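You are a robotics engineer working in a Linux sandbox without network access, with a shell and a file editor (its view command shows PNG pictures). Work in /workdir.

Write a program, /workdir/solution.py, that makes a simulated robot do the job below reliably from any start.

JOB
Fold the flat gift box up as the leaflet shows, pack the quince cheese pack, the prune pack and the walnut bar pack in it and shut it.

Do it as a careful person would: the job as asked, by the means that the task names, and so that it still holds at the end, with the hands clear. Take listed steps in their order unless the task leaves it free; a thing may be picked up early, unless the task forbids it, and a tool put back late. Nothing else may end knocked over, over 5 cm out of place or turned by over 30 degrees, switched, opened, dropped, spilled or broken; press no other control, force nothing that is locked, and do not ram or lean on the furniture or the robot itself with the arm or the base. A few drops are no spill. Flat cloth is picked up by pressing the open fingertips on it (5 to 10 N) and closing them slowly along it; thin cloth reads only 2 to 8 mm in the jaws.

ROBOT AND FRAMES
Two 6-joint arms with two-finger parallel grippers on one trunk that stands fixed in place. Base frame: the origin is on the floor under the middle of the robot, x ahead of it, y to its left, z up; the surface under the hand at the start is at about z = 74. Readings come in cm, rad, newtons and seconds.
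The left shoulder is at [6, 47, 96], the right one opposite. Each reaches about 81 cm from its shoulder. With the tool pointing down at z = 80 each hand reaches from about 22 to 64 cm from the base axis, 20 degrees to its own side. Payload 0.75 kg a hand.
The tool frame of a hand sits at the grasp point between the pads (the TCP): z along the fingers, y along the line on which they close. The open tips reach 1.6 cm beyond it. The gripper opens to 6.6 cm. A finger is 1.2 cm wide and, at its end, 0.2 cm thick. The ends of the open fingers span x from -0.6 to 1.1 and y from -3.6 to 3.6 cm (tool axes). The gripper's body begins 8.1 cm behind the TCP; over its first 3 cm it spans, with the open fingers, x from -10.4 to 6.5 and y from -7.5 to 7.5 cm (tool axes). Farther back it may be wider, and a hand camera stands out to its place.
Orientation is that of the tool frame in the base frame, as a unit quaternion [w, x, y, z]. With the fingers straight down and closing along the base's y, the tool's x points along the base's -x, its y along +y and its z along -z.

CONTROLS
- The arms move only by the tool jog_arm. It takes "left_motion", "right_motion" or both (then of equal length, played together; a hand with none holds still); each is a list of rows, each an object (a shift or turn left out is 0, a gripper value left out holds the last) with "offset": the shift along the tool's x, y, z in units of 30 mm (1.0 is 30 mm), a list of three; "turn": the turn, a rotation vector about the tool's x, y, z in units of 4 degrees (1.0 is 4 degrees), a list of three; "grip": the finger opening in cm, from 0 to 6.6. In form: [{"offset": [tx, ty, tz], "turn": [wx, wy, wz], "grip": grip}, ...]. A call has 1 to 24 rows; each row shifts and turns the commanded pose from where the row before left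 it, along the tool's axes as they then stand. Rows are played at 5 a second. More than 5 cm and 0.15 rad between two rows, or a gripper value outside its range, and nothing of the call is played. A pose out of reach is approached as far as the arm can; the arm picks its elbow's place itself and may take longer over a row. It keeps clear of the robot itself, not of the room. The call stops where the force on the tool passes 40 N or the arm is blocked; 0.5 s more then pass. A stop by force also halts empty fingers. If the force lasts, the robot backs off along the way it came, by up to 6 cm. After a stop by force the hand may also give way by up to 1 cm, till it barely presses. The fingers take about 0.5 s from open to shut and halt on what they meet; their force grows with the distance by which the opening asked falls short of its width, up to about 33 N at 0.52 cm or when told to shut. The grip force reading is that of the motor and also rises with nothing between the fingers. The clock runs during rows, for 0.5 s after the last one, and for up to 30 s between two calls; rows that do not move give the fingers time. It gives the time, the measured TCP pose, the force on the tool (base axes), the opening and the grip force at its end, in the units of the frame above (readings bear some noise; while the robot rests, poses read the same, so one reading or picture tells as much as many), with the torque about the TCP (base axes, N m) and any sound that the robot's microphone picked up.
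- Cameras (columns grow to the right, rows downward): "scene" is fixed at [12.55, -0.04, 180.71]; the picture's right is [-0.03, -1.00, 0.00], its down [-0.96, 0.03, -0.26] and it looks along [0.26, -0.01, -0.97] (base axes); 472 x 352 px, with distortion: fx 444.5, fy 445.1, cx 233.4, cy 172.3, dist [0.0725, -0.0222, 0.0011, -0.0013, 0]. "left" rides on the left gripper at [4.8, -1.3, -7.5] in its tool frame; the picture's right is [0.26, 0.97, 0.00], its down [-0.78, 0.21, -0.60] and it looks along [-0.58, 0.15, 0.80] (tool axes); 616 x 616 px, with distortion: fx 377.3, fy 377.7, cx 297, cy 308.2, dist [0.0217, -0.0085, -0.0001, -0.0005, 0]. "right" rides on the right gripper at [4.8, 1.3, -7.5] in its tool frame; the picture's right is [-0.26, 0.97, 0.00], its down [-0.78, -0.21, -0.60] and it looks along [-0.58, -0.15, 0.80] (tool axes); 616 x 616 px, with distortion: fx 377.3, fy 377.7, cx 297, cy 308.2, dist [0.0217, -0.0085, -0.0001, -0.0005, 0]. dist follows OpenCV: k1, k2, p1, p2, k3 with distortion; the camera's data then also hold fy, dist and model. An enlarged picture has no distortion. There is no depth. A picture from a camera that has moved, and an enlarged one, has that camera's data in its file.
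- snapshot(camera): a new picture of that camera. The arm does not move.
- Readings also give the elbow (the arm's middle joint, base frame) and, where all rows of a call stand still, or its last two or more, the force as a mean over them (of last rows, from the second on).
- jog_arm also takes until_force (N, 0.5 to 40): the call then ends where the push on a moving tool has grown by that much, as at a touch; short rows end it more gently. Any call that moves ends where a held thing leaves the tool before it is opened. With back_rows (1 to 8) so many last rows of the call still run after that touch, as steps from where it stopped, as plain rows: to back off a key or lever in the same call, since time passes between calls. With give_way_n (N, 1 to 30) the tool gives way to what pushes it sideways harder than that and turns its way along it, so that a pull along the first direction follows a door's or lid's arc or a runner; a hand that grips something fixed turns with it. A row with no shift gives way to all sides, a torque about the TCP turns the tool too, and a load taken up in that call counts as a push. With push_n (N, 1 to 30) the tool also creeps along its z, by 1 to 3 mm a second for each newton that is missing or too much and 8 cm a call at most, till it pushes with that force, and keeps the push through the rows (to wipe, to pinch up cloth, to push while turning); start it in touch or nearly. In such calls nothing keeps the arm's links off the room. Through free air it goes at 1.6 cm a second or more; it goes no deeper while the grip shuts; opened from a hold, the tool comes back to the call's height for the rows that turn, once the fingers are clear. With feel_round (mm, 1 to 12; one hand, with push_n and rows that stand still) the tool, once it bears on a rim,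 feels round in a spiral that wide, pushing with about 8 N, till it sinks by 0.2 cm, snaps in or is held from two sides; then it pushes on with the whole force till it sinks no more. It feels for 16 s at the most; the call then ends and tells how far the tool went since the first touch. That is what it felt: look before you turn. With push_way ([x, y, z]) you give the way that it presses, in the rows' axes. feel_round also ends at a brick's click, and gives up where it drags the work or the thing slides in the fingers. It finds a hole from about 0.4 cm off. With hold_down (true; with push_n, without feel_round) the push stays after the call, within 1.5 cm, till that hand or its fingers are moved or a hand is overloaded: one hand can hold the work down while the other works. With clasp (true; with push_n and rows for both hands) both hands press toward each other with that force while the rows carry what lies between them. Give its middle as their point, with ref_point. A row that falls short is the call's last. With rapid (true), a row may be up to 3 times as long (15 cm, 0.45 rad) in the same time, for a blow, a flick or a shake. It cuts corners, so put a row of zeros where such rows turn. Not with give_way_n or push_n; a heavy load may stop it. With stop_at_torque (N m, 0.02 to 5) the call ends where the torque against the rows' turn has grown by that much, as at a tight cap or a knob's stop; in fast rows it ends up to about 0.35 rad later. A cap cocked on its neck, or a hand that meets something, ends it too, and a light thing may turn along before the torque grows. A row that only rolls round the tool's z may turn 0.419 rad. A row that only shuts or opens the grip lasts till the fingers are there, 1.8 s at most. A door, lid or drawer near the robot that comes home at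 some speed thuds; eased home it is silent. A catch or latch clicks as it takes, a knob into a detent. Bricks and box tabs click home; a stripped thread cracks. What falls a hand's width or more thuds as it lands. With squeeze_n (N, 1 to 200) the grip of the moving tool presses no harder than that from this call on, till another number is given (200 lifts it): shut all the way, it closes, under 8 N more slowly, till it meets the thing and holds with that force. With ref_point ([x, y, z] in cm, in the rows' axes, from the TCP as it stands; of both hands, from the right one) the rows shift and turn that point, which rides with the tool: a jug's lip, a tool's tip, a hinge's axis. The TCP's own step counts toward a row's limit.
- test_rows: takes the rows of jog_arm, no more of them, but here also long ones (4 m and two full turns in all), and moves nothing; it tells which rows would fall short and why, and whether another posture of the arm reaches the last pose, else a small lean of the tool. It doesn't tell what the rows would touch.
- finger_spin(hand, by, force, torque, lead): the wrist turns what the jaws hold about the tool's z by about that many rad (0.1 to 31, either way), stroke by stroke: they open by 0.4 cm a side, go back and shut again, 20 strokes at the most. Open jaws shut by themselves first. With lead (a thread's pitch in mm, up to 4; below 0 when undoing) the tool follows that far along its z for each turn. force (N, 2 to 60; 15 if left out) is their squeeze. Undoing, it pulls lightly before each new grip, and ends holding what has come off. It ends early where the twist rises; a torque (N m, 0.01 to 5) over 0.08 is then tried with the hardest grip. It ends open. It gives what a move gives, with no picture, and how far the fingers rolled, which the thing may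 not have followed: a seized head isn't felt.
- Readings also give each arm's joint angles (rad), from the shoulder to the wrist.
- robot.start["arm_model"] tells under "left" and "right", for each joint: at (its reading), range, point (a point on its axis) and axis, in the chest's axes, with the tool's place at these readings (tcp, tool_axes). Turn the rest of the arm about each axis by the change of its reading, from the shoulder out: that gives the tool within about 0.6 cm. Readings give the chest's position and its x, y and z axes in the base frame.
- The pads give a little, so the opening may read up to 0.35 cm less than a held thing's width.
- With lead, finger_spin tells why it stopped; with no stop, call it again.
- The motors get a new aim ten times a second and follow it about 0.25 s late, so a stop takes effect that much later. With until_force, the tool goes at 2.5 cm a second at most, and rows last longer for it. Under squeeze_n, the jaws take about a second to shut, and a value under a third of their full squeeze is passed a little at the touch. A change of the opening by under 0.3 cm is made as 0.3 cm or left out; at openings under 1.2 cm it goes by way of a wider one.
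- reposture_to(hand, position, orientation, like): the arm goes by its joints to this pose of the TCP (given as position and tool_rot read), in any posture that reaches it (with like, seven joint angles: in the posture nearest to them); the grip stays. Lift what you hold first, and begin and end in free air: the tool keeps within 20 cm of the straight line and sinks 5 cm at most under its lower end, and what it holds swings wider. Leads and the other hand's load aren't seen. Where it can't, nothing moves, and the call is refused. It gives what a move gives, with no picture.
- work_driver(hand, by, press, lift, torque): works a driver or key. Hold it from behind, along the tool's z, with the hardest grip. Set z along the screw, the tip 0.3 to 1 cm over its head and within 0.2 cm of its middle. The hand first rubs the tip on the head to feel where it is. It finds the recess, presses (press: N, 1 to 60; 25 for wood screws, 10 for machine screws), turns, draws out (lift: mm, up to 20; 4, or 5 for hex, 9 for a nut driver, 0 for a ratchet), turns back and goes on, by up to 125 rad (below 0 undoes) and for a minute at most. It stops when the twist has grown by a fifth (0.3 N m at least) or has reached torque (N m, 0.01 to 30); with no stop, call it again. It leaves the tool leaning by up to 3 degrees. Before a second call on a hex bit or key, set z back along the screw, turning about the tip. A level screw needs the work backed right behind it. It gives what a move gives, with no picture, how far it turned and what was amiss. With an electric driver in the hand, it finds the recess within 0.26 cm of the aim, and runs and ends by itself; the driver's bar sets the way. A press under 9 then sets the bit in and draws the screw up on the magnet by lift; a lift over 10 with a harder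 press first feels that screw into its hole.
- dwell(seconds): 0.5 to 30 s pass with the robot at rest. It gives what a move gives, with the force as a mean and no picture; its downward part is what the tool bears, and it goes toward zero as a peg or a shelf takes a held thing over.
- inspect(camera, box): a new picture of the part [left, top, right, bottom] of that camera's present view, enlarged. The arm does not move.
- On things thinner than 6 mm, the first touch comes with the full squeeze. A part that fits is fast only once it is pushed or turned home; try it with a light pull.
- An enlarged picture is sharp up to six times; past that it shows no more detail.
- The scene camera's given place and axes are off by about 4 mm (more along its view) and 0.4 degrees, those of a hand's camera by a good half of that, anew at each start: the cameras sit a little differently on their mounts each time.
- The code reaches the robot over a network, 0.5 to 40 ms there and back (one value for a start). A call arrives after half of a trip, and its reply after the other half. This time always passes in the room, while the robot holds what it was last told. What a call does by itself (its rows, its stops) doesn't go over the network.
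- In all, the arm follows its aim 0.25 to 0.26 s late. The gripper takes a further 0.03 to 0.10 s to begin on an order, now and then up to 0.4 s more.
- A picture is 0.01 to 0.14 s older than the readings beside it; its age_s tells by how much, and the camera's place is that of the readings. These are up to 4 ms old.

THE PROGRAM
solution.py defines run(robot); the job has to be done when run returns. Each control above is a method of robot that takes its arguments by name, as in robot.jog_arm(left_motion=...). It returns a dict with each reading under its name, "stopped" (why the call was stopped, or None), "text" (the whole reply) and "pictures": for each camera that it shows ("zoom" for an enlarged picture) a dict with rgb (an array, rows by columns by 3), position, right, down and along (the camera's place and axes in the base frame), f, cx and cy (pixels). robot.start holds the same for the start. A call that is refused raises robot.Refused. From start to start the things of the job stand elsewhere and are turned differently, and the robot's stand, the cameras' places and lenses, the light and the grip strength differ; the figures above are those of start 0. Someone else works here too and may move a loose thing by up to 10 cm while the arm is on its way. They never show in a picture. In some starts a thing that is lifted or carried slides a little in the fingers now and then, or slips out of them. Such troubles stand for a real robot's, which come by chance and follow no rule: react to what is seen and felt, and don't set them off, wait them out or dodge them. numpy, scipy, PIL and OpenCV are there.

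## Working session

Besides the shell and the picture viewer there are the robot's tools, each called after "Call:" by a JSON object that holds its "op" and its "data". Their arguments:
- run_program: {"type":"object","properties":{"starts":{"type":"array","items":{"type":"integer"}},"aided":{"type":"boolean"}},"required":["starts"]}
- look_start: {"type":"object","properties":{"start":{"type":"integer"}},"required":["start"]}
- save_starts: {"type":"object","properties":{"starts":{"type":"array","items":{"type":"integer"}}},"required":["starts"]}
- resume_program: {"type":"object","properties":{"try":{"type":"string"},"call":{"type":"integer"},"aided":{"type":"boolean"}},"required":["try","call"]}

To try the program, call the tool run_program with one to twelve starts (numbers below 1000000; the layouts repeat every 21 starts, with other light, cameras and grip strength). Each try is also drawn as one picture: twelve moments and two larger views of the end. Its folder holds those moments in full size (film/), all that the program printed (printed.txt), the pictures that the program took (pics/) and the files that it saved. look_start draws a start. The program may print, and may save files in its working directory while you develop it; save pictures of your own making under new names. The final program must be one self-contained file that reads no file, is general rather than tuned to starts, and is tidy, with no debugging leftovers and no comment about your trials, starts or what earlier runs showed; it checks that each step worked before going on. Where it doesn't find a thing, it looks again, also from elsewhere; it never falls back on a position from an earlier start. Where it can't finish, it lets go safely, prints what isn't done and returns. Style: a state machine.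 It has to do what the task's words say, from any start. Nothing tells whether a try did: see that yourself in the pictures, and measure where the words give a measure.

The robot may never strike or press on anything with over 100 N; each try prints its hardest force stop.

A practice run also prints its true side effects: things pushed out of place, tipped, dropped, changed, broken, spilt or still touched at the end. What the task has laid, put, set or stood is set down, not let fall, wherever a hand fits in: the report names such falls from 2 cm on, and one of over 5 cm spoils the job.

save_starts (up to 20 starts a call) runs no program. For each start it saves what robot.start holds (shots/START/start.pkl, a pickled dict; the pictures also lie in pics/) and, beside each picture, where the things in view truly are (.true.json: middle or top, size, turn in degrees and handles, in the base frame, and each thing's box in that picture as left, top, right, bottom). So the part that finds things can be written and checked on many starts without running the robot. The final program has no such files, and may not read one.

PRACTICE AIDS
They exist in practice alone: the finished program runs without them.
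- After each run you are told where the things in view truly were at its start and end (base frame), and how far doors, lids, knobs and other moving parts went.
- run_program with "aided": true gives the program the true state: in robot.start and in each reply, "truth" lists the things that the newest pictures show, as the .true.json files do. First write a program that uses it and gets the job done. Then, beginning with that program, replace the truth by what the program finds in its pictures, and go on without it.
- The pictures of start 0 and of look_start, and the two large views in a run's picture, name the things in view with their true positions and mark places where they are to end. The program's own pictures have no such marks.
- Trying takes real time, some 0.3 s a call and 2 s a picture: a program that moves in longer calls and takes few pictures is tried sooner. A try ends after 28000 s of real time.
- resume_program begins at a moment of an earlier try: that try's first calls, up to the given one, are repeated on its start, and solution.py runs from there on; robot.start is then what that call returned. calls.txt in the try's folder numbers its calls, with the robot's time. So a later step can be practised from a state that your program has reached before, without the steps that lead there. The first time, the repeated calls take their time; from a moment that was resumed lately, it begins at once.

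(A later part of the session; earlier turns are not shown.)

```bash
cd /workdir/dev; cat task.py dbg.py
```

```text
SIDES, WINGS = ('far', 'near'), ('far_wing', 'near_wing')
EARS = ('far_fe', 'far_be', 'near_fe', 'near_be')
RESTS = [(30, 40, 102), (24, 45, 104), (28, 20, 110), (20, 22, 104), (18, 45, 110)]


class Task(Job):
    """The states: each does a step, checks it and names the next state; a step that fails raises Setback."""

    def orient(self):
        view = View(self.robot.start['pictures']['scene'], 'scene')
        work = np.array([[x, y, TABLE + 2] for x in range(23, 54, 2) for y in range(-44, 38, 2)])
        for h in HANDS:
            def hidden(rest):
                view.screens = silhouette(h, ik(h, np.array(rest, float), DOWN), 6.6)
                return round(view.screened(work).mean(), 2)
            self.rests[h] = min([(x, y * SIDE[h], z) for x, y, z in RESTS], key=hidden)
            self.reposture(h, self.home(h).p, DOWN)
        self.find(range(-90, 91, 2))
        self.room.foot, score = find_leaflet(self.whole, TABLE)
        self.room.top, edge = find_table(self.whole, TABLE)
        self.room.near_edge = max(edge, PLATE_EDGE)
        log('   room', self.rests, f1(self.room.foot, 0), round(float(score), 2), edge)
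        if score < 0.4:
            raise Setback('the leaflet is not in sight')
        self.look([self.overhead(self.corners())])
        return 'calibrate'

    def calibrate(self):
        """Looks at the blank from several postures of each arm, which tells how their readings err."""
        shift = (self.est.box().p - [34, 5, 0]) * [1, 1, 0]
        for h, s in SIDE.items():
            for p, z, yaw in (([33, 4 + 8 * s, 93], [0, -0.2 * s, -1], -70), ([34, 4 + 6 * s, 88], [0.3, -0.7 * s, -1], 20),
                              ([36, 4 + 3 * s, 90], [-0.2, -0.5 * s, -1], -170)):
                aims = [(Aim(p + t * shift, tool(z, rot(UP, s * yaw) @ Y), 6.6),) for t in (1, 0.75, 0.5, 0.25, 0)]
                _, option, _ = self.choose(h, aims, lambda a: [a], enough=2.0, least=0.5)
                if option is not None:
                    self.travel(h, *option)
                    self.look([h])
            self.travel(h, self.home(h))
        self.survey()
        return 'clear'

    def clear(self):
        """Moves aside the packs that lie where the box is to be folded."""
        for name in PACKS:
            self.locate(name)
        for name in sorted(PACKS, key=lambda name: self.packs[name].p[1]):
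            if self.packs[name].corners()[:, 1].max() > CLEAR_Y:
                spot = self.parking(name)
                self.move_pack(name, lambda: spot)
        self.withdraw()
        return 'sides'

    def next_fold(self, names):
        """Of the folds not yet done, the one for which the box stands best."""
        handy = 'near' if self.est.box().p[0] > 37 else 'far'
        return min((name for name in names if name not in self.done), key=lambda name: not name.startswith(handy), default=None)

    def expect(self, name, least):
        if self.angle(name) < least:
            raise Setback(f'the fold "{name}" has sprung back')
        self.done.add(name)

    def sides(self):
        name = self.next_fold(SIDES)
        if name is None:
            return 'ears'
        self.fold_side(name)
        self.expect(name, 76)
        return 'sides'

    def ears(self):
        name = self.next_fold(EARS)
        if name is None:
            return 'front_up'
        self.fold_ear(name)
        self.expect(name, 65)
        return 'ears'

    def front_up(self):
        if self.angle('front') < 25:
            self.raise_front()
        if self.angle('front') < 25:
            raise Setback('the front wall has sprung back')
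        return 'front_top'

    def front_top(self):
        self.crease_top()
        return 'front_roll'

    def front_roll(self):
        self.roll_front()
        self.seat_tabs()
        if not self.clicks and self.tries < 3:
            raise Setback('the tabs have not clicked')
        self.survey(**{} if self.clicks else self.unsure('front_roll'))
        self.expect('front', 85)
        self.room.least_y = -6.0
        return 'back_up'

    def back_up(self):
        self.raise_back()
        self.expect('back', 24)
        return 'wings_in'

    def wings_in(self):
        for name in WINGS:
            if self.angle(name) < 40:
                self.fold_wing(name)
                if self.angle(name) < 40:
                    raise Setback('a wing has sprung back')
                return 'wings_in'
        return 'flap_in'

    def flap_in(self):
        if self.angle('flap') < 50:
            self.fold_flap()
        self.expect('flap', 50)
        return 'wings_upright'

    def wings_upright(self):
        name = self.next_fold(WINGS)
        if name is None:
            return 'lid_up'
        self.crease_wing(name)
        self.expect(name, 82)
        return 'wings_upright'

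    def lid_up(self):
        self.stand_lid()
        self.expect('back', 28)
        self.seat_tabs()
        return 'pack'

    def pack(self):
        name = next((name for name in PACKS if name not in self.done), None)
        if name is None:
            return 'shut_lid'
        self.locate(name)
        self.move_pack(name, lambda: self.berth(name))
        if not self.packed(name):
            raise Setback(f'the {name} pack does not lie flat in the box')
        self.done.add(name)
        return 'pack'

    def shut_lid(self):
        self.survey()
        self.lower_lid()
        self.tuck_flap()
        if not self.flush():
            raise Setback('the lid does not lie flush')
        return 'finished'

    def unsure(self, state):
        """The folds that a failed step may have left at any angle, with the angles between which to seek them."""
        name = self.next_fold({'sides': SIDES, 'ears': EARS, 'wings_in': WINGS, 'wings_upright': WINGS}.get(state, ()))
        if state == 'ears' and name:
            return {PANELS[name][0]: (66, 102), name: (-42, 102)}
        if state == 'wings_in':
            return {name: (0, 90) for name in WINGS}
        if name:
            return {name: (0, 105)}
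        return {'front_up': {'front': (0, 90), 'inner': (0, 60)}, 'front_top': {'front': (0, 90), 'top': (0, 90)},
                'front_roll': {'front': (9, 90), 'top': (27, 90), 'inner': (9, 108)}, 'back_up': {'back': (0, 60), 'lid': (-6, 30)},
                'flap_in': {'back': (0, 60), 'flap': (0, 90)}, 'lid_up': {'back': (0, 70), 'lid': (-6, 45)},
                'shut_lid': {'back': (30, 90), 'lid': (6, 92)}}.get(state, {})

    def free(self, h):
        """Takes a hand off whatever it touches."""
        a = Aim(*self.pose(h), self.opening(h))
        if self.carrying and h == 'right' and a.grip > 1.5:
            self.carrying = False
            a = a.moved(UP * (self.floor(a.p[:2]) + TIP + 0.4 - a.p[2]))
            self.go({h: [a]}, step=1)
        if h in self.holding:
            self.go({h: [self.holding[h]]})
            self.let_go(h)
        elif a.p[2] < TABLE + 6 or box_gap(self.balls(h), self.est.box()) < 4:
            a = a.moved(0, min(6.6, a.grip + 1.5 * (a.grip > 0.05)))
            back = self.backed(a, 5)
            self.go({h: [a, a, back.moved(UP * max(0, 2 + a.p[2] - back.p[2]))]}, squeeze_n=200)

    def let_everything_go(self):
        for h in sorted(HANDS, key=lambda h: h in self.holding):
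            for _ in range(2):
                try:
                    self.free(h)
                    break
                except Setback:
                    self.holding.pop(h, None)
        self.carrying, self.est.tilt = False, 0.0

    def recover(self, state):
        self.let_everything_go()
        if state != 'orient':
            self.withdraw()
            for h in HANDS:
                self.reposture(h, self.home(h).p, DOWN)
            self.est.loosen(0.7, 2)
            self.survey(**self.unsure(state))

    def work(self, state='orient'):
        setbacks, troubled = 0, False
        while state != 'finished':
            try:
                if troubled:
                    self.recover(state)
                self.mark(state)
                state, troubled, self.tries = getattr(self, state)(), False, 0
            except Setback as setback:
                log('SETBACK', state, self.n, setback)
                setbacks, troubled, self.tries = setbacks + 1, True, self.tries + 1
                if self.tries > 4 or setbacks > 24:
                    self.let_everything_go()
                    print(f'Not done: the step "{state}" and all after it, since {setback}.')
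                    return
        print('The box is folded, packed and shut.')
import pickle, base64, time
T0 = time.time()
class Dbg(Task):
    def __init__(self, robot):
        self.truth = {}; self.n = 0; self.lines = []
        if 'RESUME' in globals():
            self.robot = robot
            d = pickle.loads(base64.b64decode(RESUME[1]))
            class R: start = d['last']; Refused = robot.Refused
            Job.__init__(self, R); self.robot = robot
            self.est.__dict__.update(d.pop('est')); self.room.__dict__.update(d.pop('room'))
            for h, a in d.pop('aim').items(): self.aim[h].__dict__.update(a)
            w = d.pop('whole'); self.whole = View(dict(w, rgb=np.zeros(w['shape'], np.uint8)), 'scene'); self.holding = {h: Aim(**{k: v for k, v in a.items() if k != 'folds'}) for h, a in d.pop('holding').items()}
            for n, k in d.pop('packs', {}).items(): self.packs[n] = Pack(n, 0, 0, 0, 0); self.packs[n].__dict__.update(k)
            self.__dict__.update(d); self.resumed = RESUME[0]
        else:
            Job.__init__(self, robot); self.resumed = None
        self.note(robot.start, 'start', {})
    def note(self, r, control, args):
        with open('trace.pkl', 'ab') as f: pickle.dump((self.n, dict(self.sent), {k: v for k, v in r.items() if k != 'pictures'}, {h: (a.p, a.R, a.force) for h, a in self.aim.items()}, control, self.est.x.copy()), f)
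        for x in r.get('truth') or []: self.truth[x['name'].replace('flat gift box ', '')] = dict(x, seen=self.n)
        odd = [l for l in r['text'].split('\n') if l and l.split(':')[0] not in r and 'times; it has' not in l]
        if odd: log('  ODD', self.n, odd)
        if r.get('stopped'): log('  STOP', self.n, r['stopped'][:150])
        for key in r:
            if 'sound' in key or 'heard' in key: log('  SOUND', self.n, r[key])
        if control in ('snapshot', 'inspect'):
            cam = args['camera']; pic = r['pictures'][cam if control == 'snapshot' else 'zoom']
            with open(f'pic{self.n}.pkl', 'wb') as f: pickle.dump(dict(pic, rgb=cv2.imencode('.png', pic['rgb'])[1], cam=cam + ('' if control == 'snapshot' else '_zoom'), est=dict(self.est.__dict__)), f)
    def call(self, control, **args):
        r = Job.call(self, control, **args); self.n += 1; self.note(r, control, args); return r
    def save(self, name, quiet=False):
        d = {k: v for k, v in self.__dict__.items() if k not in ('robot', 'last', 'est', 'aim', 'room', 'resumed', 'whole', 'holding', 'packs')}
        d['packs'] = {n: k.__dict__ for n, k in self.packs.items()}
        d['whole'] = dict(self.whole.pic, rgb=None, shape=self.whole.pic['rgb'].shape); d['holding'] = {h: a.__dict__ for h, a in self.holding.items()}
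        d.update(est=self.est.__dict__, room=self.room.__dict__, aim={h: a.__dict__ for h, a in self.aim.items()}, last={k: v for k, v in self.last.items() if k != 'pictures'})
        with open(f'ck_{name}.pkl', 'wb') as f: pickle.dump(d, f)
        if not quiet: log('CK', name, self.n, 't=%d' % self.last['clock'])
    def mark(self, state):
        log(f'== {state} n={self.n} t={self.last["clock"]:.0f} real={time.time()-T0:.0f}')
        if self.whole is not None and not self.tries: self.save(f'{state}{self.n}', True)
    def true_angles(self): return {SHORT[k]: v['now'] for k, v in self.truth.items() if 'now' in v}
    def fine(self, names=('front', 'top', 'inner')):
        T = self.true_angles(); return '/'.join(str(T.get(n)) for n in names)
    def angs(self, every=False):
        now = {SHORT[k] + ('' if v['seen'] == self.n else '?'): round(v['now']) for k, v in sorted(self.truth.items()) if 'now' in v}
        old = getattr(self, 'shown', {}); self.shown = {k.strip('?'): v for k, v in now.items()}
        return ' '.join(f'{k}={v}' for k, v in now.items() if (every and v) or old.get(k.strip('?'), 0) != v)
    def boxs(self):
        v = self.truth.get('flat gift box')
        if v is None: return ''
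        s = f"box={v['centre'][0]},{v['centre'][1]},{v['yaw']:.0f}" + (f" tilt {v['tilt']}" if v['tilt'] else '') + ('' if v['seen'] == self.n else '?')
        old = getattr(self, 'shownbox', ''); self.shownbox = s
        return '' if s == old else s
    def show(self, tag='', hs=''):
        s = f'[{self.n}] {tag}'; B = self.est.box()
        for h in ([hs] if hs in HANDS else HANDS if hs else []):
            p, R = self.pose(h); a = self.aim[h]
            s += f' {h[0]}:{f1((p+R@a.at-B.p+[0,0,.15])@B.R,1)} e={f1(self.miss(h)@B.R,1)} F={[round(v) for v in self.last[h+"_force"]]} g={self.opening(h)}'
        log(s.replace(', ', ','), self.angs(), self.boxs())
    def seen(self, tag, share, good):
        E = self.est; T = self.true_angles(); v = self.truth.get('flat gift box')
        bad = {n: f'{a:.0f}/{T[n]:.0f}' for n, a in E.box().ang.items() if n in T and abs(a - T[n]) > 3}
        d = f1(np.r_[E.x[:2] - v['centre'][:2], math.degrees(E.x[2]) - v['yaw']]) if v else f1(np.r_[E.x[:2], math.degrees(E.x[2])])
        log(f'[{self.n}] look {tag} {share:.2f} {good:.0f} d={d}'.replace(', ', ','), ('WRONG ' + str(bad).replace("'", '')) if bad else '', self.angs() if T else {n: round(a) for n, a in E.box().ang.items() if abs(a) > 2}, self.boxs())
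        if CHEAT:
            for n in bad: E.expect(2, **{n: T[n]})
    def seen_pack(self, name, view, pack, share):
        t = [v for k, v in self.truth.items() if k.startswith(name)]
        if pack is None: return log(f'[{self.n}] pack {name} {view.cam[0]} NONE')
        d = np.r_[pack.p[:2], math.degrees(pack.yaw)]
        if t: d -= [*t[0]['centre'][:2], t[0]['yaw']]; d[2] = (d[2] + 90) % 180 - 90
        B = self.est.box(); v = self.truth.get('flat gift box'); more = ''
        if t and v and pack.p[2] > TABLE: more = f"true in box {f1((np.array(t[0]['centre']) - v['centre']) @ Rz(math.radians(v['yaw'])))} {(t[0]['yaw'] - v['yaw']) % 180:.0f} tilt {t[0]['tilt']}"
        log(f'[{self.n}] pack {name} {view.cam[0]} {share:.2f} d={f1(d)} {"SIDE" if pack.size[2] > 3 else ""} {more}'.replace(', ', ','))
CHEAT = False
```

```bash
cd /workdir/dev; sed -n 480,963p job.py
```

```text
            self.go({h: [start(flip, 2.2)]})
            self.settle(h, 0.3)
            self.go({h: [start(flip, 0)]})
            self.go({h: rolling(flip)}, step=0.6, turn=3)
            self.show('bend', h)
        else:
            self.travel(h, squeeze(flip, 4.4, 8, 1.0))
            self.confirm(h)
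        self.go({h: [squeeze(flip, 4.4, 1.5, 1.0), squeeze(flip, 4.0, out=0.6), squeeze(flip, 3.4)]}, step=0.6)
        self.show('low', h)
        self.play({h: [squeeze(flip, g, z) for g, z in ((2.8, 0.7), (2.2, 1.0), (1.7, 1.4), (1.3, 1.8)) for _ in range(2)]})
        for gently in (6, 10, 4, 8):
            self.play({h: [squeeze(flip, 1.0, 1.8).moved(0, 0.0)] * 4}, squeeze_n=200)
            self.show(f'squeeze {self.fine()}', h)
            if not 0.5 < self.opening(h) < 1.3:
                raise Setback('the inner wall has not rolled in')
            down = [squeeze(flip, 1.0, z).moved(0, 0.0, -f * gently * UP) for z, f in ((1.8, 0), (1.8, 0), (1.8, 0), (1.5, 0.5), (1.2, 1), (0.9, 1.2), (0.9, 1.2))]
            self.play({h: down}, squeeze_n=gently)
            self.show(f'pushed {gently} {self.fine()} {self.last[h + "_grasp_force"]}', h)
            if self.clicks:
                break
            self.play({h: [squeeze(flip, 1.0, z).moved(0, 1.5) for z in (0.9, 0.9, 1.4, 1.8)]})
        self.go({h: [squeeze(flip, 1.0, 0.9).moved(0, 3.0)] * 2 + [squeeze(flip, 1.0, 7.5).moved(0, 3.0)]}, squeeze_n=200)
        self.show(f'rolled {self.fine()}', h)
        self.est.loosen(0.3, 1)
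        self.est.expect(2, front=90, far=89, near=89, far_fe=90, near_fe=90, top=80, inner=100)

    def seat_tabs(self, h='right'):
        """Presses on the double wall's top, over both tabs."""
        def aim(flip, lean, height, force=0.0):
            return self.place([0, -8.45, height], leaning(-Y, lean), flip * X, 6.6, force=-force * UP)
        _, (flip, lean), _ = self.choose(h, [(f, a) for a in (0, 5) for f in (1, -1)], lambda f, a: [aim(f, a, 5.4)])
        self.travel(h, aim(flip, lean, 8.5))
        self.look([h])
        self.go({h: [aim(flip, lean, 6.2)]})
        self.settle(h)
        self.go({h: [aim(flip, lean, 5.5, 4)]})
        self.go({h: [aim(flip, lean, 5.5, 10)]})
        self.dwell(2)
        self.show('seat ' + self.fine(), h)
        self.go({h: [aim(flip, lean, 5.6), aim(flip, lean, 9)]})
        self.est.expect(2, top=84, inner=96)

    def clamp(self, carry, h='right'):
        """Takes the box by its double wall; gives the aims that `carry` makes of the grasp."""
        def grasp(slant, flip):
            c, n = polar(slant)
            return self.pinch('front', {}, (0, -10.8, 0.33), (n, c), flip, 4.5)
        if h in self.holding and self.holding[h].grip == 0:
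            return carry(self.holding[h])
        self.let_go(h)
        _, option, _ = self.choose(h, [(a, f) for a in (10, 25, 0, -15) for f in (1, -1)], lambda *o: [grasp(*o)] + carry(grasp(*o))[3::4])
        if option is None:
            raise Setback('the box is out of reach')
        self.travel(h, self.backed(grasp(*option), 6.5))
        self.confirm(h)
        self.go({h: [grasp(*option)]}, step=1.5)
        self.settle(h)
        self.play({h: [grasp(*option).moved(0, 0.0, -2 * UP)] * 3})
        self.show('clamp', h)
        self.holding[h] = self.aim[h]
        if not 0.5 < self.opening(h) < 1.3:
            raise Setback('the double wall is not between the fingers')
        return carry(self.aim[h])

    def tipped(self, a, tilts):
        """The aims of a hand that holds the box and tips it about its front edge."""
        box, aims = self.est.box(), []
        pivot = box.p + box.R @ [0, -9.31, -CARD / 2]
        for tilt in tilts:
            turn = rot(box.R @ X, tilt)
            aims.append(Aim(pivot + turn @ (a.p - pivot), turn @ a.R, a.grip, a.force))
            aims[-1].folds = {'tilt': tilt}
        return aims

    def slid(self, a, place, n=21):
        """The aims of a hand that takes the box along to a place."""
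        box, aims = self.est.box(), []
        for t in np.linspace(0, 1, n):
            turn = Rz((place[2] - box.yaw) * t)
            aims.append(Aim(box.p + turn @ (a.p - box.p) + t * np.array([*(place[:2] - box.p[:2]), 0]), turn @ a.R, a.grip, a.force))
            aims[-1].folds = None
        return aims

    def carry_box(self, *place):
        self.withdraw()
        self.go({'right': self.clamp(lambda a: self.slid(a, place))})
        self.holding['right'] = self.aim['right']
        self.est.x[PLACE] = place
        self.est.loosen(0.7, 2)
        self.survey()

    def guide(self, name, point, slants, stages, rest, h='left', tilt=0):
        """Pinches a part of the lid and leads it through stages of the folds' angles, holds it at the last, and lets it go at rest."""
        def aim(slant, flip, angles, grip=0.0):
            c, n = polar(slant)
            return self.pinch(name, angles, (point[0], point[1] + angles.get('pull', 0)), (n, -c), flip, grip)
        def path(slant, flip, marks, n):
            ends = list(itertools.accumulate([{**self.est.box().ang, 'tilt': tilt, 'pull': 0}] + marks, lambda a, b: {**a, **b}))
            return [aim(slant, flip, {k: a[k] + (b[k] - a[k]) * t for k in a}) for a, b in zip(ends, ends[1:]) for t in np.linspace(0, 1, n + 1)[1:]]
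        def way(slant, flip):
            return [self.backed(aim(slant, flip, {'tilt': tilt}, 5.0), 6)] + path(slant, flip, stages + [rest], 3)
        (slant, flip), _ = self.arrange((37, -3), h, [(a, f) for a in slants for f in (1, -1)], way)
        g = OTHER[h]
        if tilt or g not in self.holding:
            tipping = self.clamp(lambda a: self.tipped(a, np.linspace(0, tilt, 13)))
        if tilt:
            self.play({g: tipping})
            self.est.tilt = tilt
            self.est.expect(3, back=self.angle('back'))
            self.show('tipped', g)
        self.travel(h, self.backed(aim(slant, flip, {}, 5.5), 6))
        self.confirm(h)
        self.go({h: [aim(slant, flip, {}, 5.5)]}, step=1.5)
        self.shut(h, self.aim[h])
        self.show('shut', h)
        aims = path(slant, flip, stages + [rest], 12)
        if tilt:
            self.play({h: aims[:12], g: tipping[-2::-1]})
            self.est.tilt, aims = 0.0, aims[12:]
            self.show('level', 'both')
        self.go({h: aims[:-12]}, turn=7)
        self.show(name, h)
        self.dwell(6)
        loose = aims[-1].moved(0, 4.0)
        self.go({h: aims[-12:] + [loose, loose, self.backed(loose, 7)]}, turn=7)
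        self.est.loosen(0.3, 1)
        self.est.expect(5, **{name: rest.get(name, self.angle(name)) for name in HINGES if name in ('back', 'lid', *rest)})

    def raise_back(self):
        stages = [{'tilt': 0, 'back': max(33, self.angle('back') + 20)}, {'back': 90, 'lid': 5, 'pull': 0.5 + 0.4 * self.tries}]
        self.guide('flap', (0, 33.3), (15, 0, 30), stages, {'back': 36, 'lid': -1, 'pull': 0}, tilt=20)
        self.survey(back=(3, 51), lid=(-6, 30))

    def fold_wing(self, name, top=115):
        s = 1 if name == 'far_wing' else -1
        self.guide(name, (s * 11.0, 27.2), (-20 * s, -35 * s, -10 * s), [{name: top}], {name: 0.58 * top})
        self.survey(**{name: (0, 90)})

    def crease_wing(self, name, h='left'):
        """Lays a wing over onto the lid, which the other hand holds down."""
        outward, top = self.est.box().R @ X * -PANELS[name][2][1], 156 + 3 * self.tries
        def way(*o):
            aims = [self.side_push(name, *o, a) for a in (60, 90, top)]
            for a in aims:
                a.folds = {'back': 0, 'lid': 0}
            return [aims[0].moved(outward * 1.2 + UP * 5)] + aims
        options = [(place, lean, flip) for lean in (15, 25, 5) for place in (24, 26, 22) for flip in (1, -1)]
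        option, press = self.arrange((37, -4), h, options, way, lambda *_: [(0, 16), (0, 15), (-2, 15), (2, 15)], folds={'back': 0, 'lid': 0})
        self.hold(OTHER[h], press, 13)
        back = self.angle('back')
        self.est.expect(2, back=0, lid=0)
        self.travel(h, way(*option)[0])
        self.confirm(h)
        self.lay_over(h, name, option, min(self.angle(name), 80), top, 3.5, 0.1)
        self.est.expect(4, back=back)
        self.survey(**{name: (50, 110)})

    def fold_flap(self, top=120):
        self.guide('flap', (0, 33.3), (15, 30, 0), [{'back': 20, 'flap': 60}, {'back': 10, 'flap': top}], {'back': 20, 'flap': 0.58 * top})
        self.survey(flap=(0, 90))

    def drag(self, x, y, yaw):
        """Slides the box under pressing fingertips to another place; it takes both hands to turn it."""
        box = self.est.box()
        def carried(a, t):
            turn = Rz((yaw - box.yaw) * t)
            p = box.p + turn @ (a.p - box.p) + t * np.array([x - box.p[0], y - box.p[1], 0])
            return Aim(p, turn @ a.R, a.grip, a.force)
        def handiest(h, spots):
            best = 0.0, None
            for press in self.presses(h, spots, (15, 25, 35, 45)):
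                (room,), filled = swept(h, [press], self.room, box)
                shanks = np.delete(filled[:FINGERS], [0, FINGERS // 2], 0)
                room = min(room, box_gap(shanks, box) + 0.6, *swept(h, [carried(press, t) for t in (0, 0.5, 1)], self.room)[0])
                best = max(best, (room, press), key=lambda b: b[0])
                if best[0] >= 1:
                    break
            return best[1]
        lid_flat = abs(self.angle('back')) + abs(self.angle('lid')) < 8
        presses = {'right': handiest('right', [(0, -3), (-3, -3)]), 'left': handiest('left', [(0, 22), (-3, 22)]) if lid_flat else None}
        if None in presses.values():
            yaw = box.yaw
            presses = next(({h: a} for h in HANDS if (a := handiest(h, [(0, 0), (-3, 3 * SIDE[h])]))), None)
            if presses is None:
                raise Setback('neither hand can slide the box')
        for h, press in presses.items():
            self.hold(h, press, 7)
        self.wipe({h: [carried(self.aim[h], t) for t in np.linspace(0, 1, 21)] for h in presses}, 7)
        self.est.x[PLACE] = x, y, yaw
        self.est.loosen(1, 3)
        self.survey()

    def stand_lid(self, h='left', tilt=12):
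        """Pushes the lid up from behind, so that it comes to rest nearly upright."""
        def aim(swing, flip, back, lid, tipped=0, **kw):
            pitch = np.interp(back + lid, [20, 128], [28, 55])
            z = rot(UP, swing) @ [0, -polar(pitch)[0], -polar(pitch)[1]]
            folds = {'back': back, 'lid': lid, 'tilt': tipped}
            a = self.against('lid', folds, (0, 29.6), z, flip * np.cross(z, UP), 0.0, 0, 0.0, **kw)
            a.folds = folds
            return a
        def start(*o):
            return aim(*o, self.angle('back'), self.angle('lid'), tilt, clear=1.5)
        def way(*o):
            return [start(*o).moved(self.est.box().R @ [0, 5, 1]), start(*o), aim(*o, 55, 0), aim(*o, 90, 38)]
        option, _ = self.arrange((37, -3), h, [(a, f) for a in (0, 15, 30) for f in (-1, 1)], way)
        tipping = self.clamp(lambda a: self.tipped(a, np.linspace(0, tilt, 6)))
        self.play({OTHER[h]: tipping})
        self.est.tilt = tilt
        self.travel(h, way(*option)[0])
        self.go({h: [start(*option), aim(*option, self.angle('back'), 0, tilt)]})
        self.show('under', h)
        self.play({OTHER[h]: tipping[::-1]})
        self.est.tilt = 0.0
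        rise = [aim(*option, a, 0, push=0.5) for a in np.linspace(self.angle('back') + 2 * tilt, 90, 14)]
        self.go({h: rise + [aim(*option, 90, a, push=0.7) for a in np.linspace(0, 38, 7)]}, turn=7)
        self.show('stood', h)
        self.dwell(8)
        self.go({h: [aim(*option, 90 - 48 * t, 38 - 22 * t) for t in np.linspace(0, 1, 10)] + [aim(*option, 42, 16, clear=5)]}, turn=7)
        self.est.expect(4, back=42, lid=16)
        self.survey(back=(0, 70))

    # ---- packing

    def floor(self, place):
        box = self.est.box()
        within = place is not None and (np.abs((np.r_[place, 0] - box.p) @ box.R)[:2] < 8.6).all()
        return TABLE + CARD * within

    def sight(self, name, view, near=None, within=13.0):
        def allowed(P):
            close = True if near is None else np.linalg.norm(P[:, :2] - near.p[:2], axis=1) < within + 4
            return (P[:, 0] > self.room.near_edge - 2) & (P[:, 0] < 68) & (np.abs(P[:, 1]) < 60) & close
        pack, share = find_pack(view, name, self.floor, allowed)
        self.seen_pack(name, view, pack, share)
        if share > 0.7:
            self.packs[name] = pack
        return pack, share

    def locate(self, name, h='right'):
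        """Finds a pack in the scene picture, with both hands out of the way, or else from a hand."""
        self.withdraw()
        self.packs.pop(name, None)
        self.whole = self.view('scene')
        pack, _ = self.sight(name, self.whole)
        if pack is not None and self.sight(name, self.overhead(pack.corners(3)), pack, 4)[1] > 0.7:
            return self.packs[name]
        for spot in ([] if pack is None else [pack.p[:2]]) + [self.est.box().p[:2], (36, -34), (50, -24), (34, -16)]:
            above = self.vantage(h, spot)
            if above is not None:
                self.travel(h, above)
                if self.sight(name, self.view(h))[1] > 0.7:
                    return self.packs[name]
        raise Setback(f'the {name} pack is not in sight')

    def vantage(self, h, spot):
        """An aim from which the hand's camera looks down on a spot of the table."""
        outward = unit((np.r_[spot, 0] - MIRROR[h] @ SHOULDER) * [1, 1, 0])
        aims = [Aim(np.r_[spot, 94] - outward * d, tool(leaning(-outward, lean), np.cross(UP, outward)), 6.6) for d, lean in ((6, 0), (12, 15), (20, 30))]
        _, option, _ = self.choose(h, [(a,) for a in aims], lambda a: [a], least=0.5)
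        return option and option[0]

    def grasp(self, pack, style, grip, lift=0.0):
        """The aim astride a pack: the hand may lean along it and roll a little about it."""
        lean, roll, flip = style
        along = Rz(pack.yaw) @ X
        R = rot(along, roll) @ tool(leaning(along, lean), flip * np.cross(UP, along))
        middle = pack.p + UP * (pack.size[2] - 0.9 + 0.4 * abs(polar(lean)[1]) + 2.4 * abs(polar(roll)[1]) + lift)
        return Aim(middle - R[:, 2] * 0.8, R, grip)

    def transfer(self, pack, goal, style, turns):
        """The aims that carry a pack to its goal, no higher than other packs and the box demand."""
        box, aims, (lean, roll, flip) = self.est.box(), [], style
        turn = (goal.yaw - pack.yaw + math.pi / 2) % math.pi - math.pi / 2 + turns * math.pi
        for t in np.linspace(0, 1, 2 + int(max(np.linalg.norm(goal.p - pack.p) / 2, abs(turn) / 0.13))):
            there = Pack(pack.name, *(pack.p + t * (goal.p - pack.p))[:2], pack.yaw + t * turn, TABLE, pack.size)
            free = np.linalg.norm(np.maximum(np.abs((there.p - box.p) @ box.R)[:2] - 9.3, 0)) - 5
            lift = np.clip(9.5 - free, 3.6, 7.6) if self.angle('far') > 45 else 3.6
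            aims.append(self.grasp(there, (lean, roll * (1 - t), flip), 0.0, lift))
        return aims, Pack(pack.name, *goal.p[:2], pack.yaw + turn, goal.p[2], pack.size)

    def pick(self, name, style, h='right'):
        """Looks at a pack from above until it lies still, and takes it by its sides."""
        pack = self.packs[name]
        wide = min(6.6, pack.size[1] + (2.0 if pack.p[2] == TABLE else 1.3))
        for _ in range(3):
            hover = self.grasp(pack, style, wide, 9)
            self.travel(h, hover.moved(hover.R[:, 0] * 2))
            seen, share = self.sight(name, self.view(h), pack)
            if share <= 0.7:
                raise Setback(f'the {name} pack is not where it was')
            seen.yaw = pack.yaw + (seen.yaw - pack.yaw + math.pi / 2) % math.pi - math.pi / 2
            pack, shift = seen, np.linalg.norm(seen.p - pack.p)
            if shift < 2:
                break
        self.go({h: [self.grasp(pack, style, wide, 3)]})
        self.settle(h, 0.25)
        self.go({h: [self.grasp(pack, style, wide)]}, step=1.5)
        self.play({h: [self.grasp(pack, style, 0.0)] * 6}, squeeze_n=15)
        self.show('grasp', h)
        if abs(self.opening(h) - pack.size[1] + 0.1) > 0.45 + abs(style[1]) / 50:
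            raise Setback(f'the {name} pack is not between the fingers')
        self.carrying = True
        return self.packs.pop(name)

    def handling(self, pack, goal, h='right'):
        """The style of grasp, and the half turns, with which a pack can be carried to a goal; None if there is none."""
        def way(style, turns):
            aims, end = self.transfer(pack, goal, style, turns)
            ends = [aims[-1], self.grasp(end, (style[0], 0, style[2]), 6.0)]
            return [self.grasp(pack, style, 6.6, 9), self.grasp(pack, style, 6.6)] + aims[::3] + ends
        styles = sorted(itertools.product(range(-36, 37, 12), range(-16, 17, 8), (1, -1)), key=lambda s: abs(s[0]) + 2.6 * abs(s[1]))
        room, option, _ = self.choose(h, list(itertools.product(styles, (0, 1, -1))), way, enough=1.2, least=-0.3)
        log('   pack', pack.name, room, option)
        return option

    def rake(self, name):
        """Slides a pack that no grasp reaches toward the open table, under pressing fingertips."""
        pack, box = self.packs[name], self.est.box()
        others = [other for other in self.packs.values() if other is not pack]
        def free(shift):
            there = Pack(name, *(pack.p + shift)[:2], pack.yaw, TABLE, pack.size)
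            return (self.room.on_table(there.p[None] - 2 * X) and box_gap(there.balls(), box) > min(0.3, box_gap(pack.balls(), box) - 0.2)
                    and not any(other.covers(there.corners(), 0.3).any() for other in others))
        def press(lean, heading, flip):
            toward = np.array([*polar(heading), 0])
            R = tool(leaning(toward, lean), flip * np.cross(toward, UP))
            return Aim(pack.p + UP * (pack.size[2] + 0.6 * polar(lean)[1]) - R[:, 2] * TIP, R, 2.0)
        shifts = sorted((d * np.array([*polar(a), 0]) for a in range(0, 360, 30) for d in (5, 9)), key=lambda s: np.linalg.norm(pack.p + s - OPEN_TABLE))
        for shift, h in itertools.product([s for s in shifts if free(s) and free(s / 2)][:6], ('right', 'left')):
            options = list(itertools.product((15, 30, 45), range(0, 360, 30), (1, -1)))
            _, option, _ = self.choose(h, options, lambda *o: [press(*o).moved(UP * 6), press(*o), press(*o).moved(shift)], least=0.3)
            if option is not None:
                log('   rake', h, f1(shift), option)
                self.travel(h, press(*option).moved(UP * 6))
                self.bear(h, press(*option), 5)
                self.wipe({h: [self.aim[h].moved(shift * t, force=self.aim[h].force) for t in np.linspace(0, 1, 13)]}, 5)
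                return
        raise Setback(f'the {name} pack is out of reach')

    def move_pack(self, name, goal_of, h='right'):
        for _ in range(4):
            option = self.handling(self.packs[name], goal_of())
            if option is not None:
                break
            self.rake(name)
            self.locate(name)
        else:
            raise Setback(f'the {name} pack is out of reach')
        aims, goal = self.transfer(self.pick(name, option[0]), goal_of(), *option)
        style = option[0][0], 0, option[0][2]
        self.go({h: aims}, turn=8)
        if goal.p[2] > TABLE:
            self.packs[name] = Pack(name, *goal.p[:2], goal.yaw, TABLE + 7.6)
            self.look([h])
            aims, goal = self.transfer(goal, goal_of(), style, 0)
        self.go({h: [aims[-1], self.grasp(goal, style, 0.0, 3)]})
        self.settle(h, 0.25)
        self.go({h: [self.grasp(goal, style, 0.0, 0.5), self.grasp(goal, style, 0.0).moved(0, force=-2 * UP)]}, step=1)
        self.show('down', h)
        self.carrying, self.packs[name] = False, goal
        loose = self.grasp(goal, style, goal.size[1] + 0.9)
        self.play({h: [loose] * 3}, squeeze_n=200)
        self.go({h: [loose.moved(UP * 5), self.grasp(goal, style, 6.6, 9)]})
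        del self.packs[name]
        if self.sight(name, self.view(h), goal)[1] <= 0.7:
            self.locate(name)

    def berth(self, name):
        x, y, turn = {'quince': (3.3, 3.5, 90), 'prune': (-3.4, 2.9, 90), 'walnut': (2.8, -4.0, 0)}[name]
        box = self.est.box()
        return Pack(name, *(box.p + box.R @ [x, y, 0])[:2], box.yaw + math.radians(turn), TABLE + CARD)

    def parking(self, name):
        """The nearest free place for a pack that is clear of where the box is folded."""
        pack = self.packs[name]
        others = [other for other in self.packs.values() if other is not pack]
        spots = [Pack(name, x, y, yaw, TABLE, pack.size) for x in range(29, 55) for y in range(-46, -26) for yaw in (pack.yaw, 0.0, math.pi / 2)]
        spots.sort(key=lambda spot: np.linalg.norm(spot.p - pack.p) + 2 * (spot.yaw != pack.yaw))
        for gap_to_others, spot in itertools.product((1.5, 0.3), spots):
            if (spot.corners()[:, 1].max() < CLEAR_Y - 1.5 and self.room.on_table(spot.corners(1)) and self.room.leaflet_gap(spot.balls()) > 6
                    and not any(spot.crowds(other, gap_to_others) for other in others)):
                return spot
        raise Setback('there is no free place on the table')

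    def packed(self, name):
        """Whether a pack lies flat inside the box's walls."""
        pack, box = self.packs[name], self.est.box()
        return pack.size[2] < 3 and (np.abs((pack.corners() - box.p) @ box.R)[:, :2] < [8.1, 8.6]).all()

    # ---- shutting

    def tuck(self, flip, lid, flap, force=0.0):
        """One fingertip on the flap and the other on the lid, astride the crease between them."""
        frames = panel_frames({'back': 89, 'lid': lid, 'flap': flap})
        (Rl, _), (Rf, tf) = frames['lid'], frames['flap']
        z, y = np.array([0, polar(55)[0], -polar(55)[1]]), np.array([0, polar(55)[1], polar(55)[0]])
        reach = (3.0 * y @ -Rl[:, 2] + CARD / 2 * (Rf[:, 2] @ Rl[:, 2] - 1)) / (Rf[:, 1] @ Rl[:, 2])
        point = Rf @ [0, 31.3 + reach, -CARD / 2] + tf + 3.0 * y + UP * CARD / 2
        a = self.place(point, z, flip * y, 3.0, (0, flip * 1.5, TIP), force * z)
        a.folds = {'back': 89, 'lid': lid, 'flap': flap}
        return a

    def lid_press(self, flip, lid, pitch, grip, force=0.0):
        """The rear fingertip on the lid, near its front edge."""
        Rl, tl = panel_frames({'back': 89, 'lid': lid})['lid']
        z, y = np.array([0, polar(pitch)[0], -polar(pitch)[1]]), np.array([0, polar(pitch)[1], polar(pitch)[0]])
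        return self.place(Rl @ [0, 28.9, -CARD / 2] + tl + UP * CARD / 2, z, flip * y, grip, (0, flip * grip / 2, TIP), -force * UP)

    def block(self, flip, push=0.0, clear=0.0):
        """Both fingertips behind the back wall."""
        return self.against('back', {'back': 90}, (0, 13.0), leaning(Y, 30), flip * X, 6.6, 0, 0.0, push, clear)

    def lower_lid(self):
        def aim(flip, back, lid, **kw):
            a = self.against('lid', {'back': back, 'lid': lid}, (0, np.interp(lid, [38, 68], [27, 23.5])), leaning(Y, np.interp(back + lid, [50, 158], [50, 25])), flip * X, 4.0, 0, 0.0, **kw)
            a.folds = {'back': back, 'lid': lid}
            return a
        def rest():
            return self.angle('back'), self.angle('lid')
        (flip,), _ = self.arrange((37, -3), 'left', [(1,), (-1,)], lambda f: [aim(f, *rest(), clear=5), aim(f, *rest()), aim(f, 90, 38), aim(f, 90, 68)])
        self.travel('left', aim(flip, *rest(), clear=5))
        self.confirm('left')
        self.settle('left', 0.3)
        self.go({'left': [aim(flip, *np.array(rest()) * (1 - t) + t * np.array([90, 30]), push=0.5) for t in np.linspace(0, 1, 14)]}, turn=7)
        self.show('upright', 'left')
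        self.go({'left': [aim(flip, 90, a, push=1.0) for a in np.linspace(30, 68, 16)]})
        self.settle('left', 0.3)
        self.show('lower', 'left')
        self.est.loosen(0.5, 1.5)
        self.est.expect(3, back=88, lid=68)

    def tuck_flap(self):
        _, (flip,), _ = self.choose('right', [(1,), (-1,)], lambda f: [self.tuck(f, 68, 66), self.tuck(f, 84, 95), self.lid_press(f, 91, 85, 5.0)])
        self.travel('right', self.backed(self.tuck(flip, self.angle('lid'), self.angle('flap')), 6))
        self.look(['right'])
        lid, flap = self.angle('lid'), self.angle('flap')
        self.go({'right': [self.backed(self.tuck(flip, lid, flap), 0.3)]}, step=1.5)
        self.settle('right')
        self.show('astride', 'both')
        side = 1 if self.aim['left'].R[:, 1] @ self.est.box().R[:, 0] > 0 else -1
        self.go({'left': [self.aim['left'].moved(UP * 2), self.block(side, clear=2).moved(UP * 5), self.block(side, clear=1.2)]})
        self.settle('left')
        self.go({'left': [self.block(side, clear=-0.3)]})
        self.show('behind', 'both')
        steps = np.linspace(0, 1, 10)
        for deeper in (0, 0.5, 1.0):
            def tuck(*args):
                a = self.tuck(flip, *args)
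                return a.moved(self.est.box().R @ Y * deeper, force=a.force)
            self.go({'right': [tuck(lid + (71 - lid) * t, flap + (104 - flap) * t, 2 * t) for t in steps]})
            self.settle('right')
            self.show('tucked', 'both')
            self.go({'right': [tuck(71 + 8 * t, 104 - 2 * t, 2) for t in steps[::2]] + [tuck(79 + 5 * t, 102 - 8 * t, 2) for t in steps[::2]]})
            self.show('lowered', 'both')
            if self.miss('right')[2] < 1.0:
                break
            lid, flap = 73, 94
        self.play({'right': [self.lid_press(flip, 84 + 2 * t, 55 + 30 * t, 3.0 + 0.4 * round(5 * t), 2) for t in steps]})
        self.show('pivoted', 'both')
        self.go({'right': [self.lid_press(flip, 91, 85, 5.0, 6)]}, step=0.5)
        self.show('pressed', 'both')
        self.dwell(10)
        self.go({'right': [self.lid_press(flip, 90, 85, 5.0), self.lid_press(flip, 90, 85, 5.0).moved(UP * 6)],
                 'left': [self.block(side, clear=1.5), self.block(side, clear=2.0).moved(UP * 6)]})
        self.show('off', 'both')
        self.est.loosen(0.3, 1)
        self.est.expect(2, back=88, lid=91, flap=88, far_wing=92, near_wing=92, far=89, near=89, far_be=89, near_be=89)
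        self.survey()

    def flush(self, h='right'):
        """Whether the box keeps within the outline of a shut one, seen from above and from its side."""
        views = [self.overhead(Pack('box', *self.est.x[PLACE], TABLE, SHUT_SIZE).corners(5))]
        aims = [self.place([-d, -4, 16], -UP, Y, 6.6) for d in (11, 8, 5)]
        _, option, _ = self.choose(h, [(a,) for a in aims], lambda a: [a], least=0.5)
        if option is not None:
            self.travel(h, *option)
            views.append(self.view(h))
            self.withdraw()
        self.look(views)
        strays = [stray_card(self.est.admit(view), self.est.box(), self.room.open_top()) for view in views]
        log('   stray', strays)
        return max(strays) < 10
```

```bash
cd /workdir/dev; cat plan.py kin.py; cat /tmp/show.sh; ls /tmp/*.py; cat s
```

```text
HANDS = ('left', 'right')
OTHER = {'left': 'right', 'right': 'left'}
TABLE, TIP = 74.0, 1.6
UP = np.array([0.0, 0.0, 1.0])
PLATE_EDGE, PLATE_Z = 17.3, (84.0, 88.0)
HAND_BALLS = np.array([[0, -5.4, -9, 2.9], [0, -1.8, -9, 2.9], [0, 1.8, -9, 2.9], [0, 5.4, -9, 2.9], [5, 0, -8.3, 2.0],
                       [-8.3, 0, -11.3, 2.9], [-4, 0, -11.5, 2.2], [0, 0, -13, 3.0], [0, 0, -17, 3.3], [0, 0, -20, 3.7]])
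FINGER_BALLS = np.array([[0, 0.25, 0.9, 0.6], [0, 0.55, -0.8, 1.15], [0, 1.0, -3.0, 1.8], [0, 1.5, -5.6, 2.4]])
FINGERS = 2 * len(FINGER_BALLS)
RADII = np.r_[FINGER_BALLS[:, 3], FINGER_BALLS[:, 3], HAND_BALLS[:, 3], 4.2, 4.2, [3.6] * 5]
STAY = np.eye(3)[None], np.zeros((1, 3))


class Aim:
    """A pose of the TCP, the opening, the force that the point `at` (tool axes) is to exert there, and the folds by then."""
    folds = {}

    def __init__(self, p, R, grip=None, force=(0, 0, 0), at=(0, 0, TIP)):
        self.p, self.R, self.grip = np.array(p, float), R, grip
        self.force, self.at = np.array(force, float), np.array(at, float)

    def moved(self, shift, grip=None, force=(0, 0, 0)):
        return Aim(self.p + shift, self.R, self.grip if grip is None else grip, force, self.at)


def finger_edges(grip, sides=(1, -1)):
    """Points along the long edges of the tapering fingers, in tool axes."""
    u = np.arange(0, 6.5, 0.1)
    return np.vstack([np.column_stack([a * (0.6 + 0.3 * u), s * (grip / 2 + t * (0.2 + 0.4 * u)), TIP - u])
                      for s in sides for a in (1, -1) for t in (0, 1)])


def hand_balls(grip):
    """Balls (x, y, z, radius) that cover the fingers and then the hand, in tool axes."""
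    finger = FINGER_BALLS + [0, grip / 2, 0, 0]
    return np.vstack([finger, finger * [1, -1, 1, 1], HAND_BALLS])


def placed_balls(p, R, elbow, local):
    """The balls of the hand and then of the forearm, for one pose or an array of them."""
    wrist = (p - R[..., 2] * WRIST)[..., None, :]
    forearm = wrist + np.linspace(0.15, 1, 7)[:, None] * (elbow[..., None, :] - wrist)
    centres = np.concatenate([p[..., None, :] + local[..., :3] @ R.swapaxes(-1, -2), forearm], -2)
    return np.concatenate([centres, np.broadcast_to(RADII[:, None], (*centres.shape[:-1], 1))], -1)


def arm_balls(h, q, grip):
    p, R, _, pts = fk(h, q, True)
    return placed_balls(p, R, pts[2], hand_balls(grip))


def silhouette(h, q, grip):
    """Balls that cover the whole arm."""
    pts = fk(h, q, True)[3]
    return np.vstack([arm_balls(h, q, grip)] + [[*(pts[1] + t * (pts[2] - pts[1])), 4.5] for t in np.linspace(0, 1, 7)])


def gap(a, b):
    return np.min(np.linalg.norm(a[:, None, :3] - b[None, :, :3], axis=2) - a[:, None, 3] - b[None, :, 3])


def plate_gap(balls):
    out = np.maximum(balls[..., 0:3:2] - [PLATE_EDGE, PLATE_Z[1]], 0)
    out[..., 1] += np.maximum(PLATE_Z[0] - balls[..., 2], 0)
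    return np.min(np.linalg.norm(out, axis=-1) - balls[..., 3], -1)


def box_gap(balls, box):
    """How far the balls stay from the panels, each taken as the rectangle round it."""
    Rs, ts = box.frames()
    local = np.einsum('pbi,pij->pbj', balls[None, :, :3] - ts[:, None], Rs)
    out = np.maximum(np.maximum(PANEL_LOW[:, None] - local, local - PANEL_HIGH[:, None]), 0)
    return np.min(np.linalg.norm(out, axis=2) - balls[:, 3])


PANEL_LOW = np.array([[*np.min(p[3], 0), -CARD / 2] for p in PANELS.values()])
PANEL_HIGH = np.array([[*np.max(p[3], 0), CARD / 2] for p in PANELS.values()])


class Room:
    """What stands round the work: the robot's own plate, the table and the leaflet."""

    def __init__(self):
        self.near_edge = PLATE_EDGE
        self.foot, self.top = None, None
        self.least_y = 2.0

    def leaflet_gap(self, balls):
        if self.foot is None:
            return 99.0
        a, b = self.foot
        along = unit(b - a)
        s, d, z = (balls[..., :2] - a) @ along, (balls[..., :2] - a) @ [along[1], -along[0]], balls[..., 2] - TABLE
        front = z * math.sin(LEAFLET_LEAN) - d * math.cos(LEAFLET_LEAN)
        return np.min(np.max([front, -s, s - LEAFLET[0], z - LEAFLET[1]], 0) - balls[..., 3], -1)

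    def box_gap(self, corners):
        """How well a box stands: clear of the leaflet and the robot, with its base on the table."""
        points = np.concatenate([corners, 0 * corners[..., :1]], -1)
        return np.minimum(np.minimum(self.leaflet_gap(points), plate_gap(points)), corners[..., :4, 0].min(-1) - self.near_edge + 2.5)

    def on_table(self, points):
        i, j = np.clip(np.round((points[:, :2] - MAP_LOW) / CELL).astype(int), 0, np.array(MAP_SHAPE) - 1).T
        return self.top[i, j].all()

    def open_top(self):
        """The cells of the table's map that the leaflet cannot hide."""
        a, b = self.foot
        along = unit(b - a)
        return self.top & ((plan_points(TABLE)[:, :2] - a) @ [along[1], -along[0]] < -1.5).reshape(MAP_SHAPE)

    def places(self):
        """Places (x, y, yaw) to which the box may be slid."""
        return np.array(list(itertools.product(np.arange(30.0, 46), np.arange(self.least_y, 11, 2.0), np.radians(range(-10, 11, 5)))))

    def gap(self, balls):
        table = np.min(balls[..., FINGERS:, 2] - balls[..., FINGERS:, 3], -1) - TABLE
        return np.minimum(np.minimum(plate_gap(balls) + 0.3, table), self.leaflet_gap(balls) - 0.3)


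def ease(q):
    """How far postures are from the ends of the arm's reach and of its joints, weighed like centimetres."""
    stretch = np.sqrt(UPPER ** 2 + FORE ** 2 + 2 * UPPER * FORE * np.cos(q[..., 2] - UPPER_BEND))
    joints = np.minimum(q - LIMITS[:, 0], LIMITS[:, 1] - q).min(-1)
    return np.min([59.6 - stretch, 12 * (joints - 0.08), 10 * (q[..., 4] - 0.25)], 0)


def moved_by(moves, points):
    """These points after each of the moves, which are a turn and a shift."""
    return np.asarray(points) @ moves[0].swapaxes(1, 2) + moves[1][:, None]


def swept(h, aims, room, box=None, moves=STAY):
    """The least room that a hand has at these aims after each move of the work, and the balls that it fills after the first."""
    P, R = moved_by(moves, [a.p for a in aims]), moves[0][:, None] @ np.array([a.R for a in aims])
    q, elbows, beyond = postures(h, P, R)
    balls = placed_balls(P, R, elbows, np.array([hand_balls(6.6 if a.grip is None else a.grip) for a in aims]))
    least = np.minimum(ease(np.unwrap(q, axis=1)) - 3 * beyond, room.gap(balls)).min(1)
    for a, filled in zip(aims, balls[0]):
        if box is not None and a.folds is not None:
            least = np.minimum(least, box_gap(filled[FINGERS:], box.bent(a.folds)) + 1.2)
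    return least, np.vstack(balls[0])
UPPER, UPPER_BEND, FORE, WRIST = 30.594, 0.1974, 30.0, 19.97
LIMITS = np.array([[-3.054, 3.054], [-1.815, 1.2217], [0.035, 3.106], [-3.054, 3.054], [-1.832, 2.199], [-3.054, 3.054]])
SHOULDER = np.array([6.0, -47.0, 96.0])
MIRROR = {'left': np.diag([1.0, -1.0, 1.0]), 'right': np.eye(3)}
TOOL0 = np.array([[0.0, 0, 1], [0, 1, 0], [-1, 0, 0]])
def Rx(a): c, s = math.cos(a), math.sin(a); return np.array([[1, 0, 0], [0, c, -s], [0, s, c]])
def Ry(a): c, s = math.cos(a), math.sin(a); return np.array([[c, 0, s], [0, 1, 0], [-s, 0, c]])
def Rz(a): c, s = math.cos(a), math.sin(a); return np.array([[c, -s, 0], [s, c, 0], [0, 0, 1]])
def fk(h, q, full=False):
    M = MIRROR[h]; A = Rz(q[0])
    e = SHOULDER + A @ Ry(q[1] + UPPER_BEND) @ [0, 0, UPPER]
    F = A @ Ry(q[1] + q[2] - math.pi / 2); w = e + F[:, 0] * FORE
    G = F @ Rx(q[3]); H = G @ Ry(q[4]); R = H @ Rx(q[5]) @ TOOL0
    p = w + R[:, 2] * WRIST
    if full:
        s = -1 if h == 'left' else 1
        axes = [s * M @ a for a in (A[:, 2], A[:, 1], A[:, 1], F[:, 0], G[:, 1], H[:, 0])]
        pts = [M @ a for a in (SHOULDER, SHOULDER, e, w, w, w)]
        return M @ p, M @ R @ M, np.array(axes), np.array(pts)
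    return M @ p, M @ R @ M
def postures(h, p, R):
    """For one pose or an array of them: the joint angles, the elbow's place, and how far the pose is beyond reach."""
    M = MIRROR[h]
    w = (p - R[..., 2] * WRIST) @ M - SHOULDER
    span = np.linalg.norm(w, axis=-1)
    bend = np.arccos(np.clip((span ** 2 - UPPER ** 2 - FORE ** 2) / (2 * UPPER * FORE), -1, 1))
    swing = np.arctan2(w[..., 1], w[..., 0])
    upper = np.arccos(w[..., 2] / span) - np.arctan2(FORE * np.sin(bend), UPPER + FORE * np.cos(bend))
    F = Rot.from_euler('ZY', np.stack([swing, upper + bend - math.pi / 2], -1).reshape(-1, 2)).as_matrix().reshape(R.shape)
    W = F.swapaxes(-1, -2) @ M @ R @ M @ TOOL0.T
    q = np.stack([swing, upper - UPPER_BEND, bend + UPPER_BEND, np.arctan2(W[..., 1, 0], -W[..., 2, 0]),
                  np.arccos(np.clip(W[..., 0, 0], -1, 1)), np.arctan2(W[..., 0, 1], W[..., 0, 2])], -1)
    return q, (SHOULDER + w - F[..., 0] * FORE) @ M, np.maximum(span - UPPER - FORE, 0)
def ik(h, p, R, near=None):
    """The joint angles for a pose, of its two wrist postures the nearer one; None beyond reach."""
    q, _, beyond = postures(h, p, R)
    if beyond > 0 or near is None:
        return None if beyond > 0 else q
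    both = np.array([q, q * [1, 1, 1, 1, -1, 1] + [0, 0, 0, math.pi, 0, math.pi]])
    both[:, 3::2] = near[3::2] + (both[:, 3::2] - near[3::2] + math.pi) % (2 * math.pi) - math.pi
    return both[np.abs(both - near).sum(1).argmin()]
def jac(h, q):
    p, R, ax, pt = fk(h, q, True)
    return np.vstack([np.cross(ax, p - pt).T, ax.T])
def joints(r, h): return np.delete(np.array(r[h + '_joint angles'], float), 2)
show () 
{ 
    cut -c1-${W:-190} /workdir/runs/${R:-046}_start$1/log.txt | awk -v a=$2 -v b=$3 '{ if (match($0,/^\[[0-9]+\]/)) n=substr($0,2,RLENGTH-2)+0; else if (match($0,/n=[0-9]+/)) n=substr($0,RSTART+2,RLENGTH-2)+0; if (n>=a && n<=b) print }' | grep -v "^SETBACK.*stopped" | sed 's/the force on the tool passed its limit at/F/; s/(the readings.*//'
}
/tmp/both.py
/tmp/c1.py
/tmp/c2.py
/tmp/c3.py
/tmp/d.py
/tmp/ear.py
/tmp/ed.py
/tmp/fp.py
/tmp/geo.py
/tmp/mont.py
/tmp/o2.py
/tmp/p1.py
/tmp/p2.py
/tmp/p3.py
/tmp/pr.py
/tmp/q.py
/tmp/s.py
/tmp/t.py
/tmp/t1.py
/tmp/t2.py
/tmp/t3.py
/tmp/t4.py
/tmp/tr.py
#!/usr/bin/env python3
# s [run] : compact summary of all starts of a run
import sys,glob,re
pre=sys.argv[1] if len(sys.argv)>1 else sorted(glob.glob('/workdir/runs/*'))[-1].split('/')[-1][:3]
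for d in sorted(glob.glob(f'/workdir/runs/{pre}*')):
    try: L=open(d+'/log.txt').read().split('\n')
    except OSError: print(d,'no log'); continue
    out=[]; last=None; wrong={}
    for i,l in enumerate(L):
        if l.startswith('=='):
            s=l.split()
            if s[1]!=last: out.append(f'{s[1]}{s[2][2:]}')
            last=s[1]
        elif l.startswith('SETBACK'): out.append('\n  !! '+l[8:130]+'\n    ')
        elif l.startswith('   place'): out.append('>')
        elif 'Error' in l or l.startswith('  File'): out.append('\n'+l)
        elif l.startswith('END'): out.append('\n  '+l)
        elif 'SOUND' in l and 'click' not in l: out.append('['+l.strip()[6:60]+']')
        elif 'SOUND' in l: out.append('click')
        m=re.search(r'WRONG \{(.*?)\}',l)
        if m and '?' not in m[1]:
            for w in m[1].split(', '):
                n,v=w.split(': '); a,b=map(float,v.split('/'))
                if abs(a-b)>9 and abs(a-b-wrong.get(n,0))>5: out.append(f'({n} {v})')
                wrong[n]=a-b
    print(d.split('/')[-1],' '.join(out))
```

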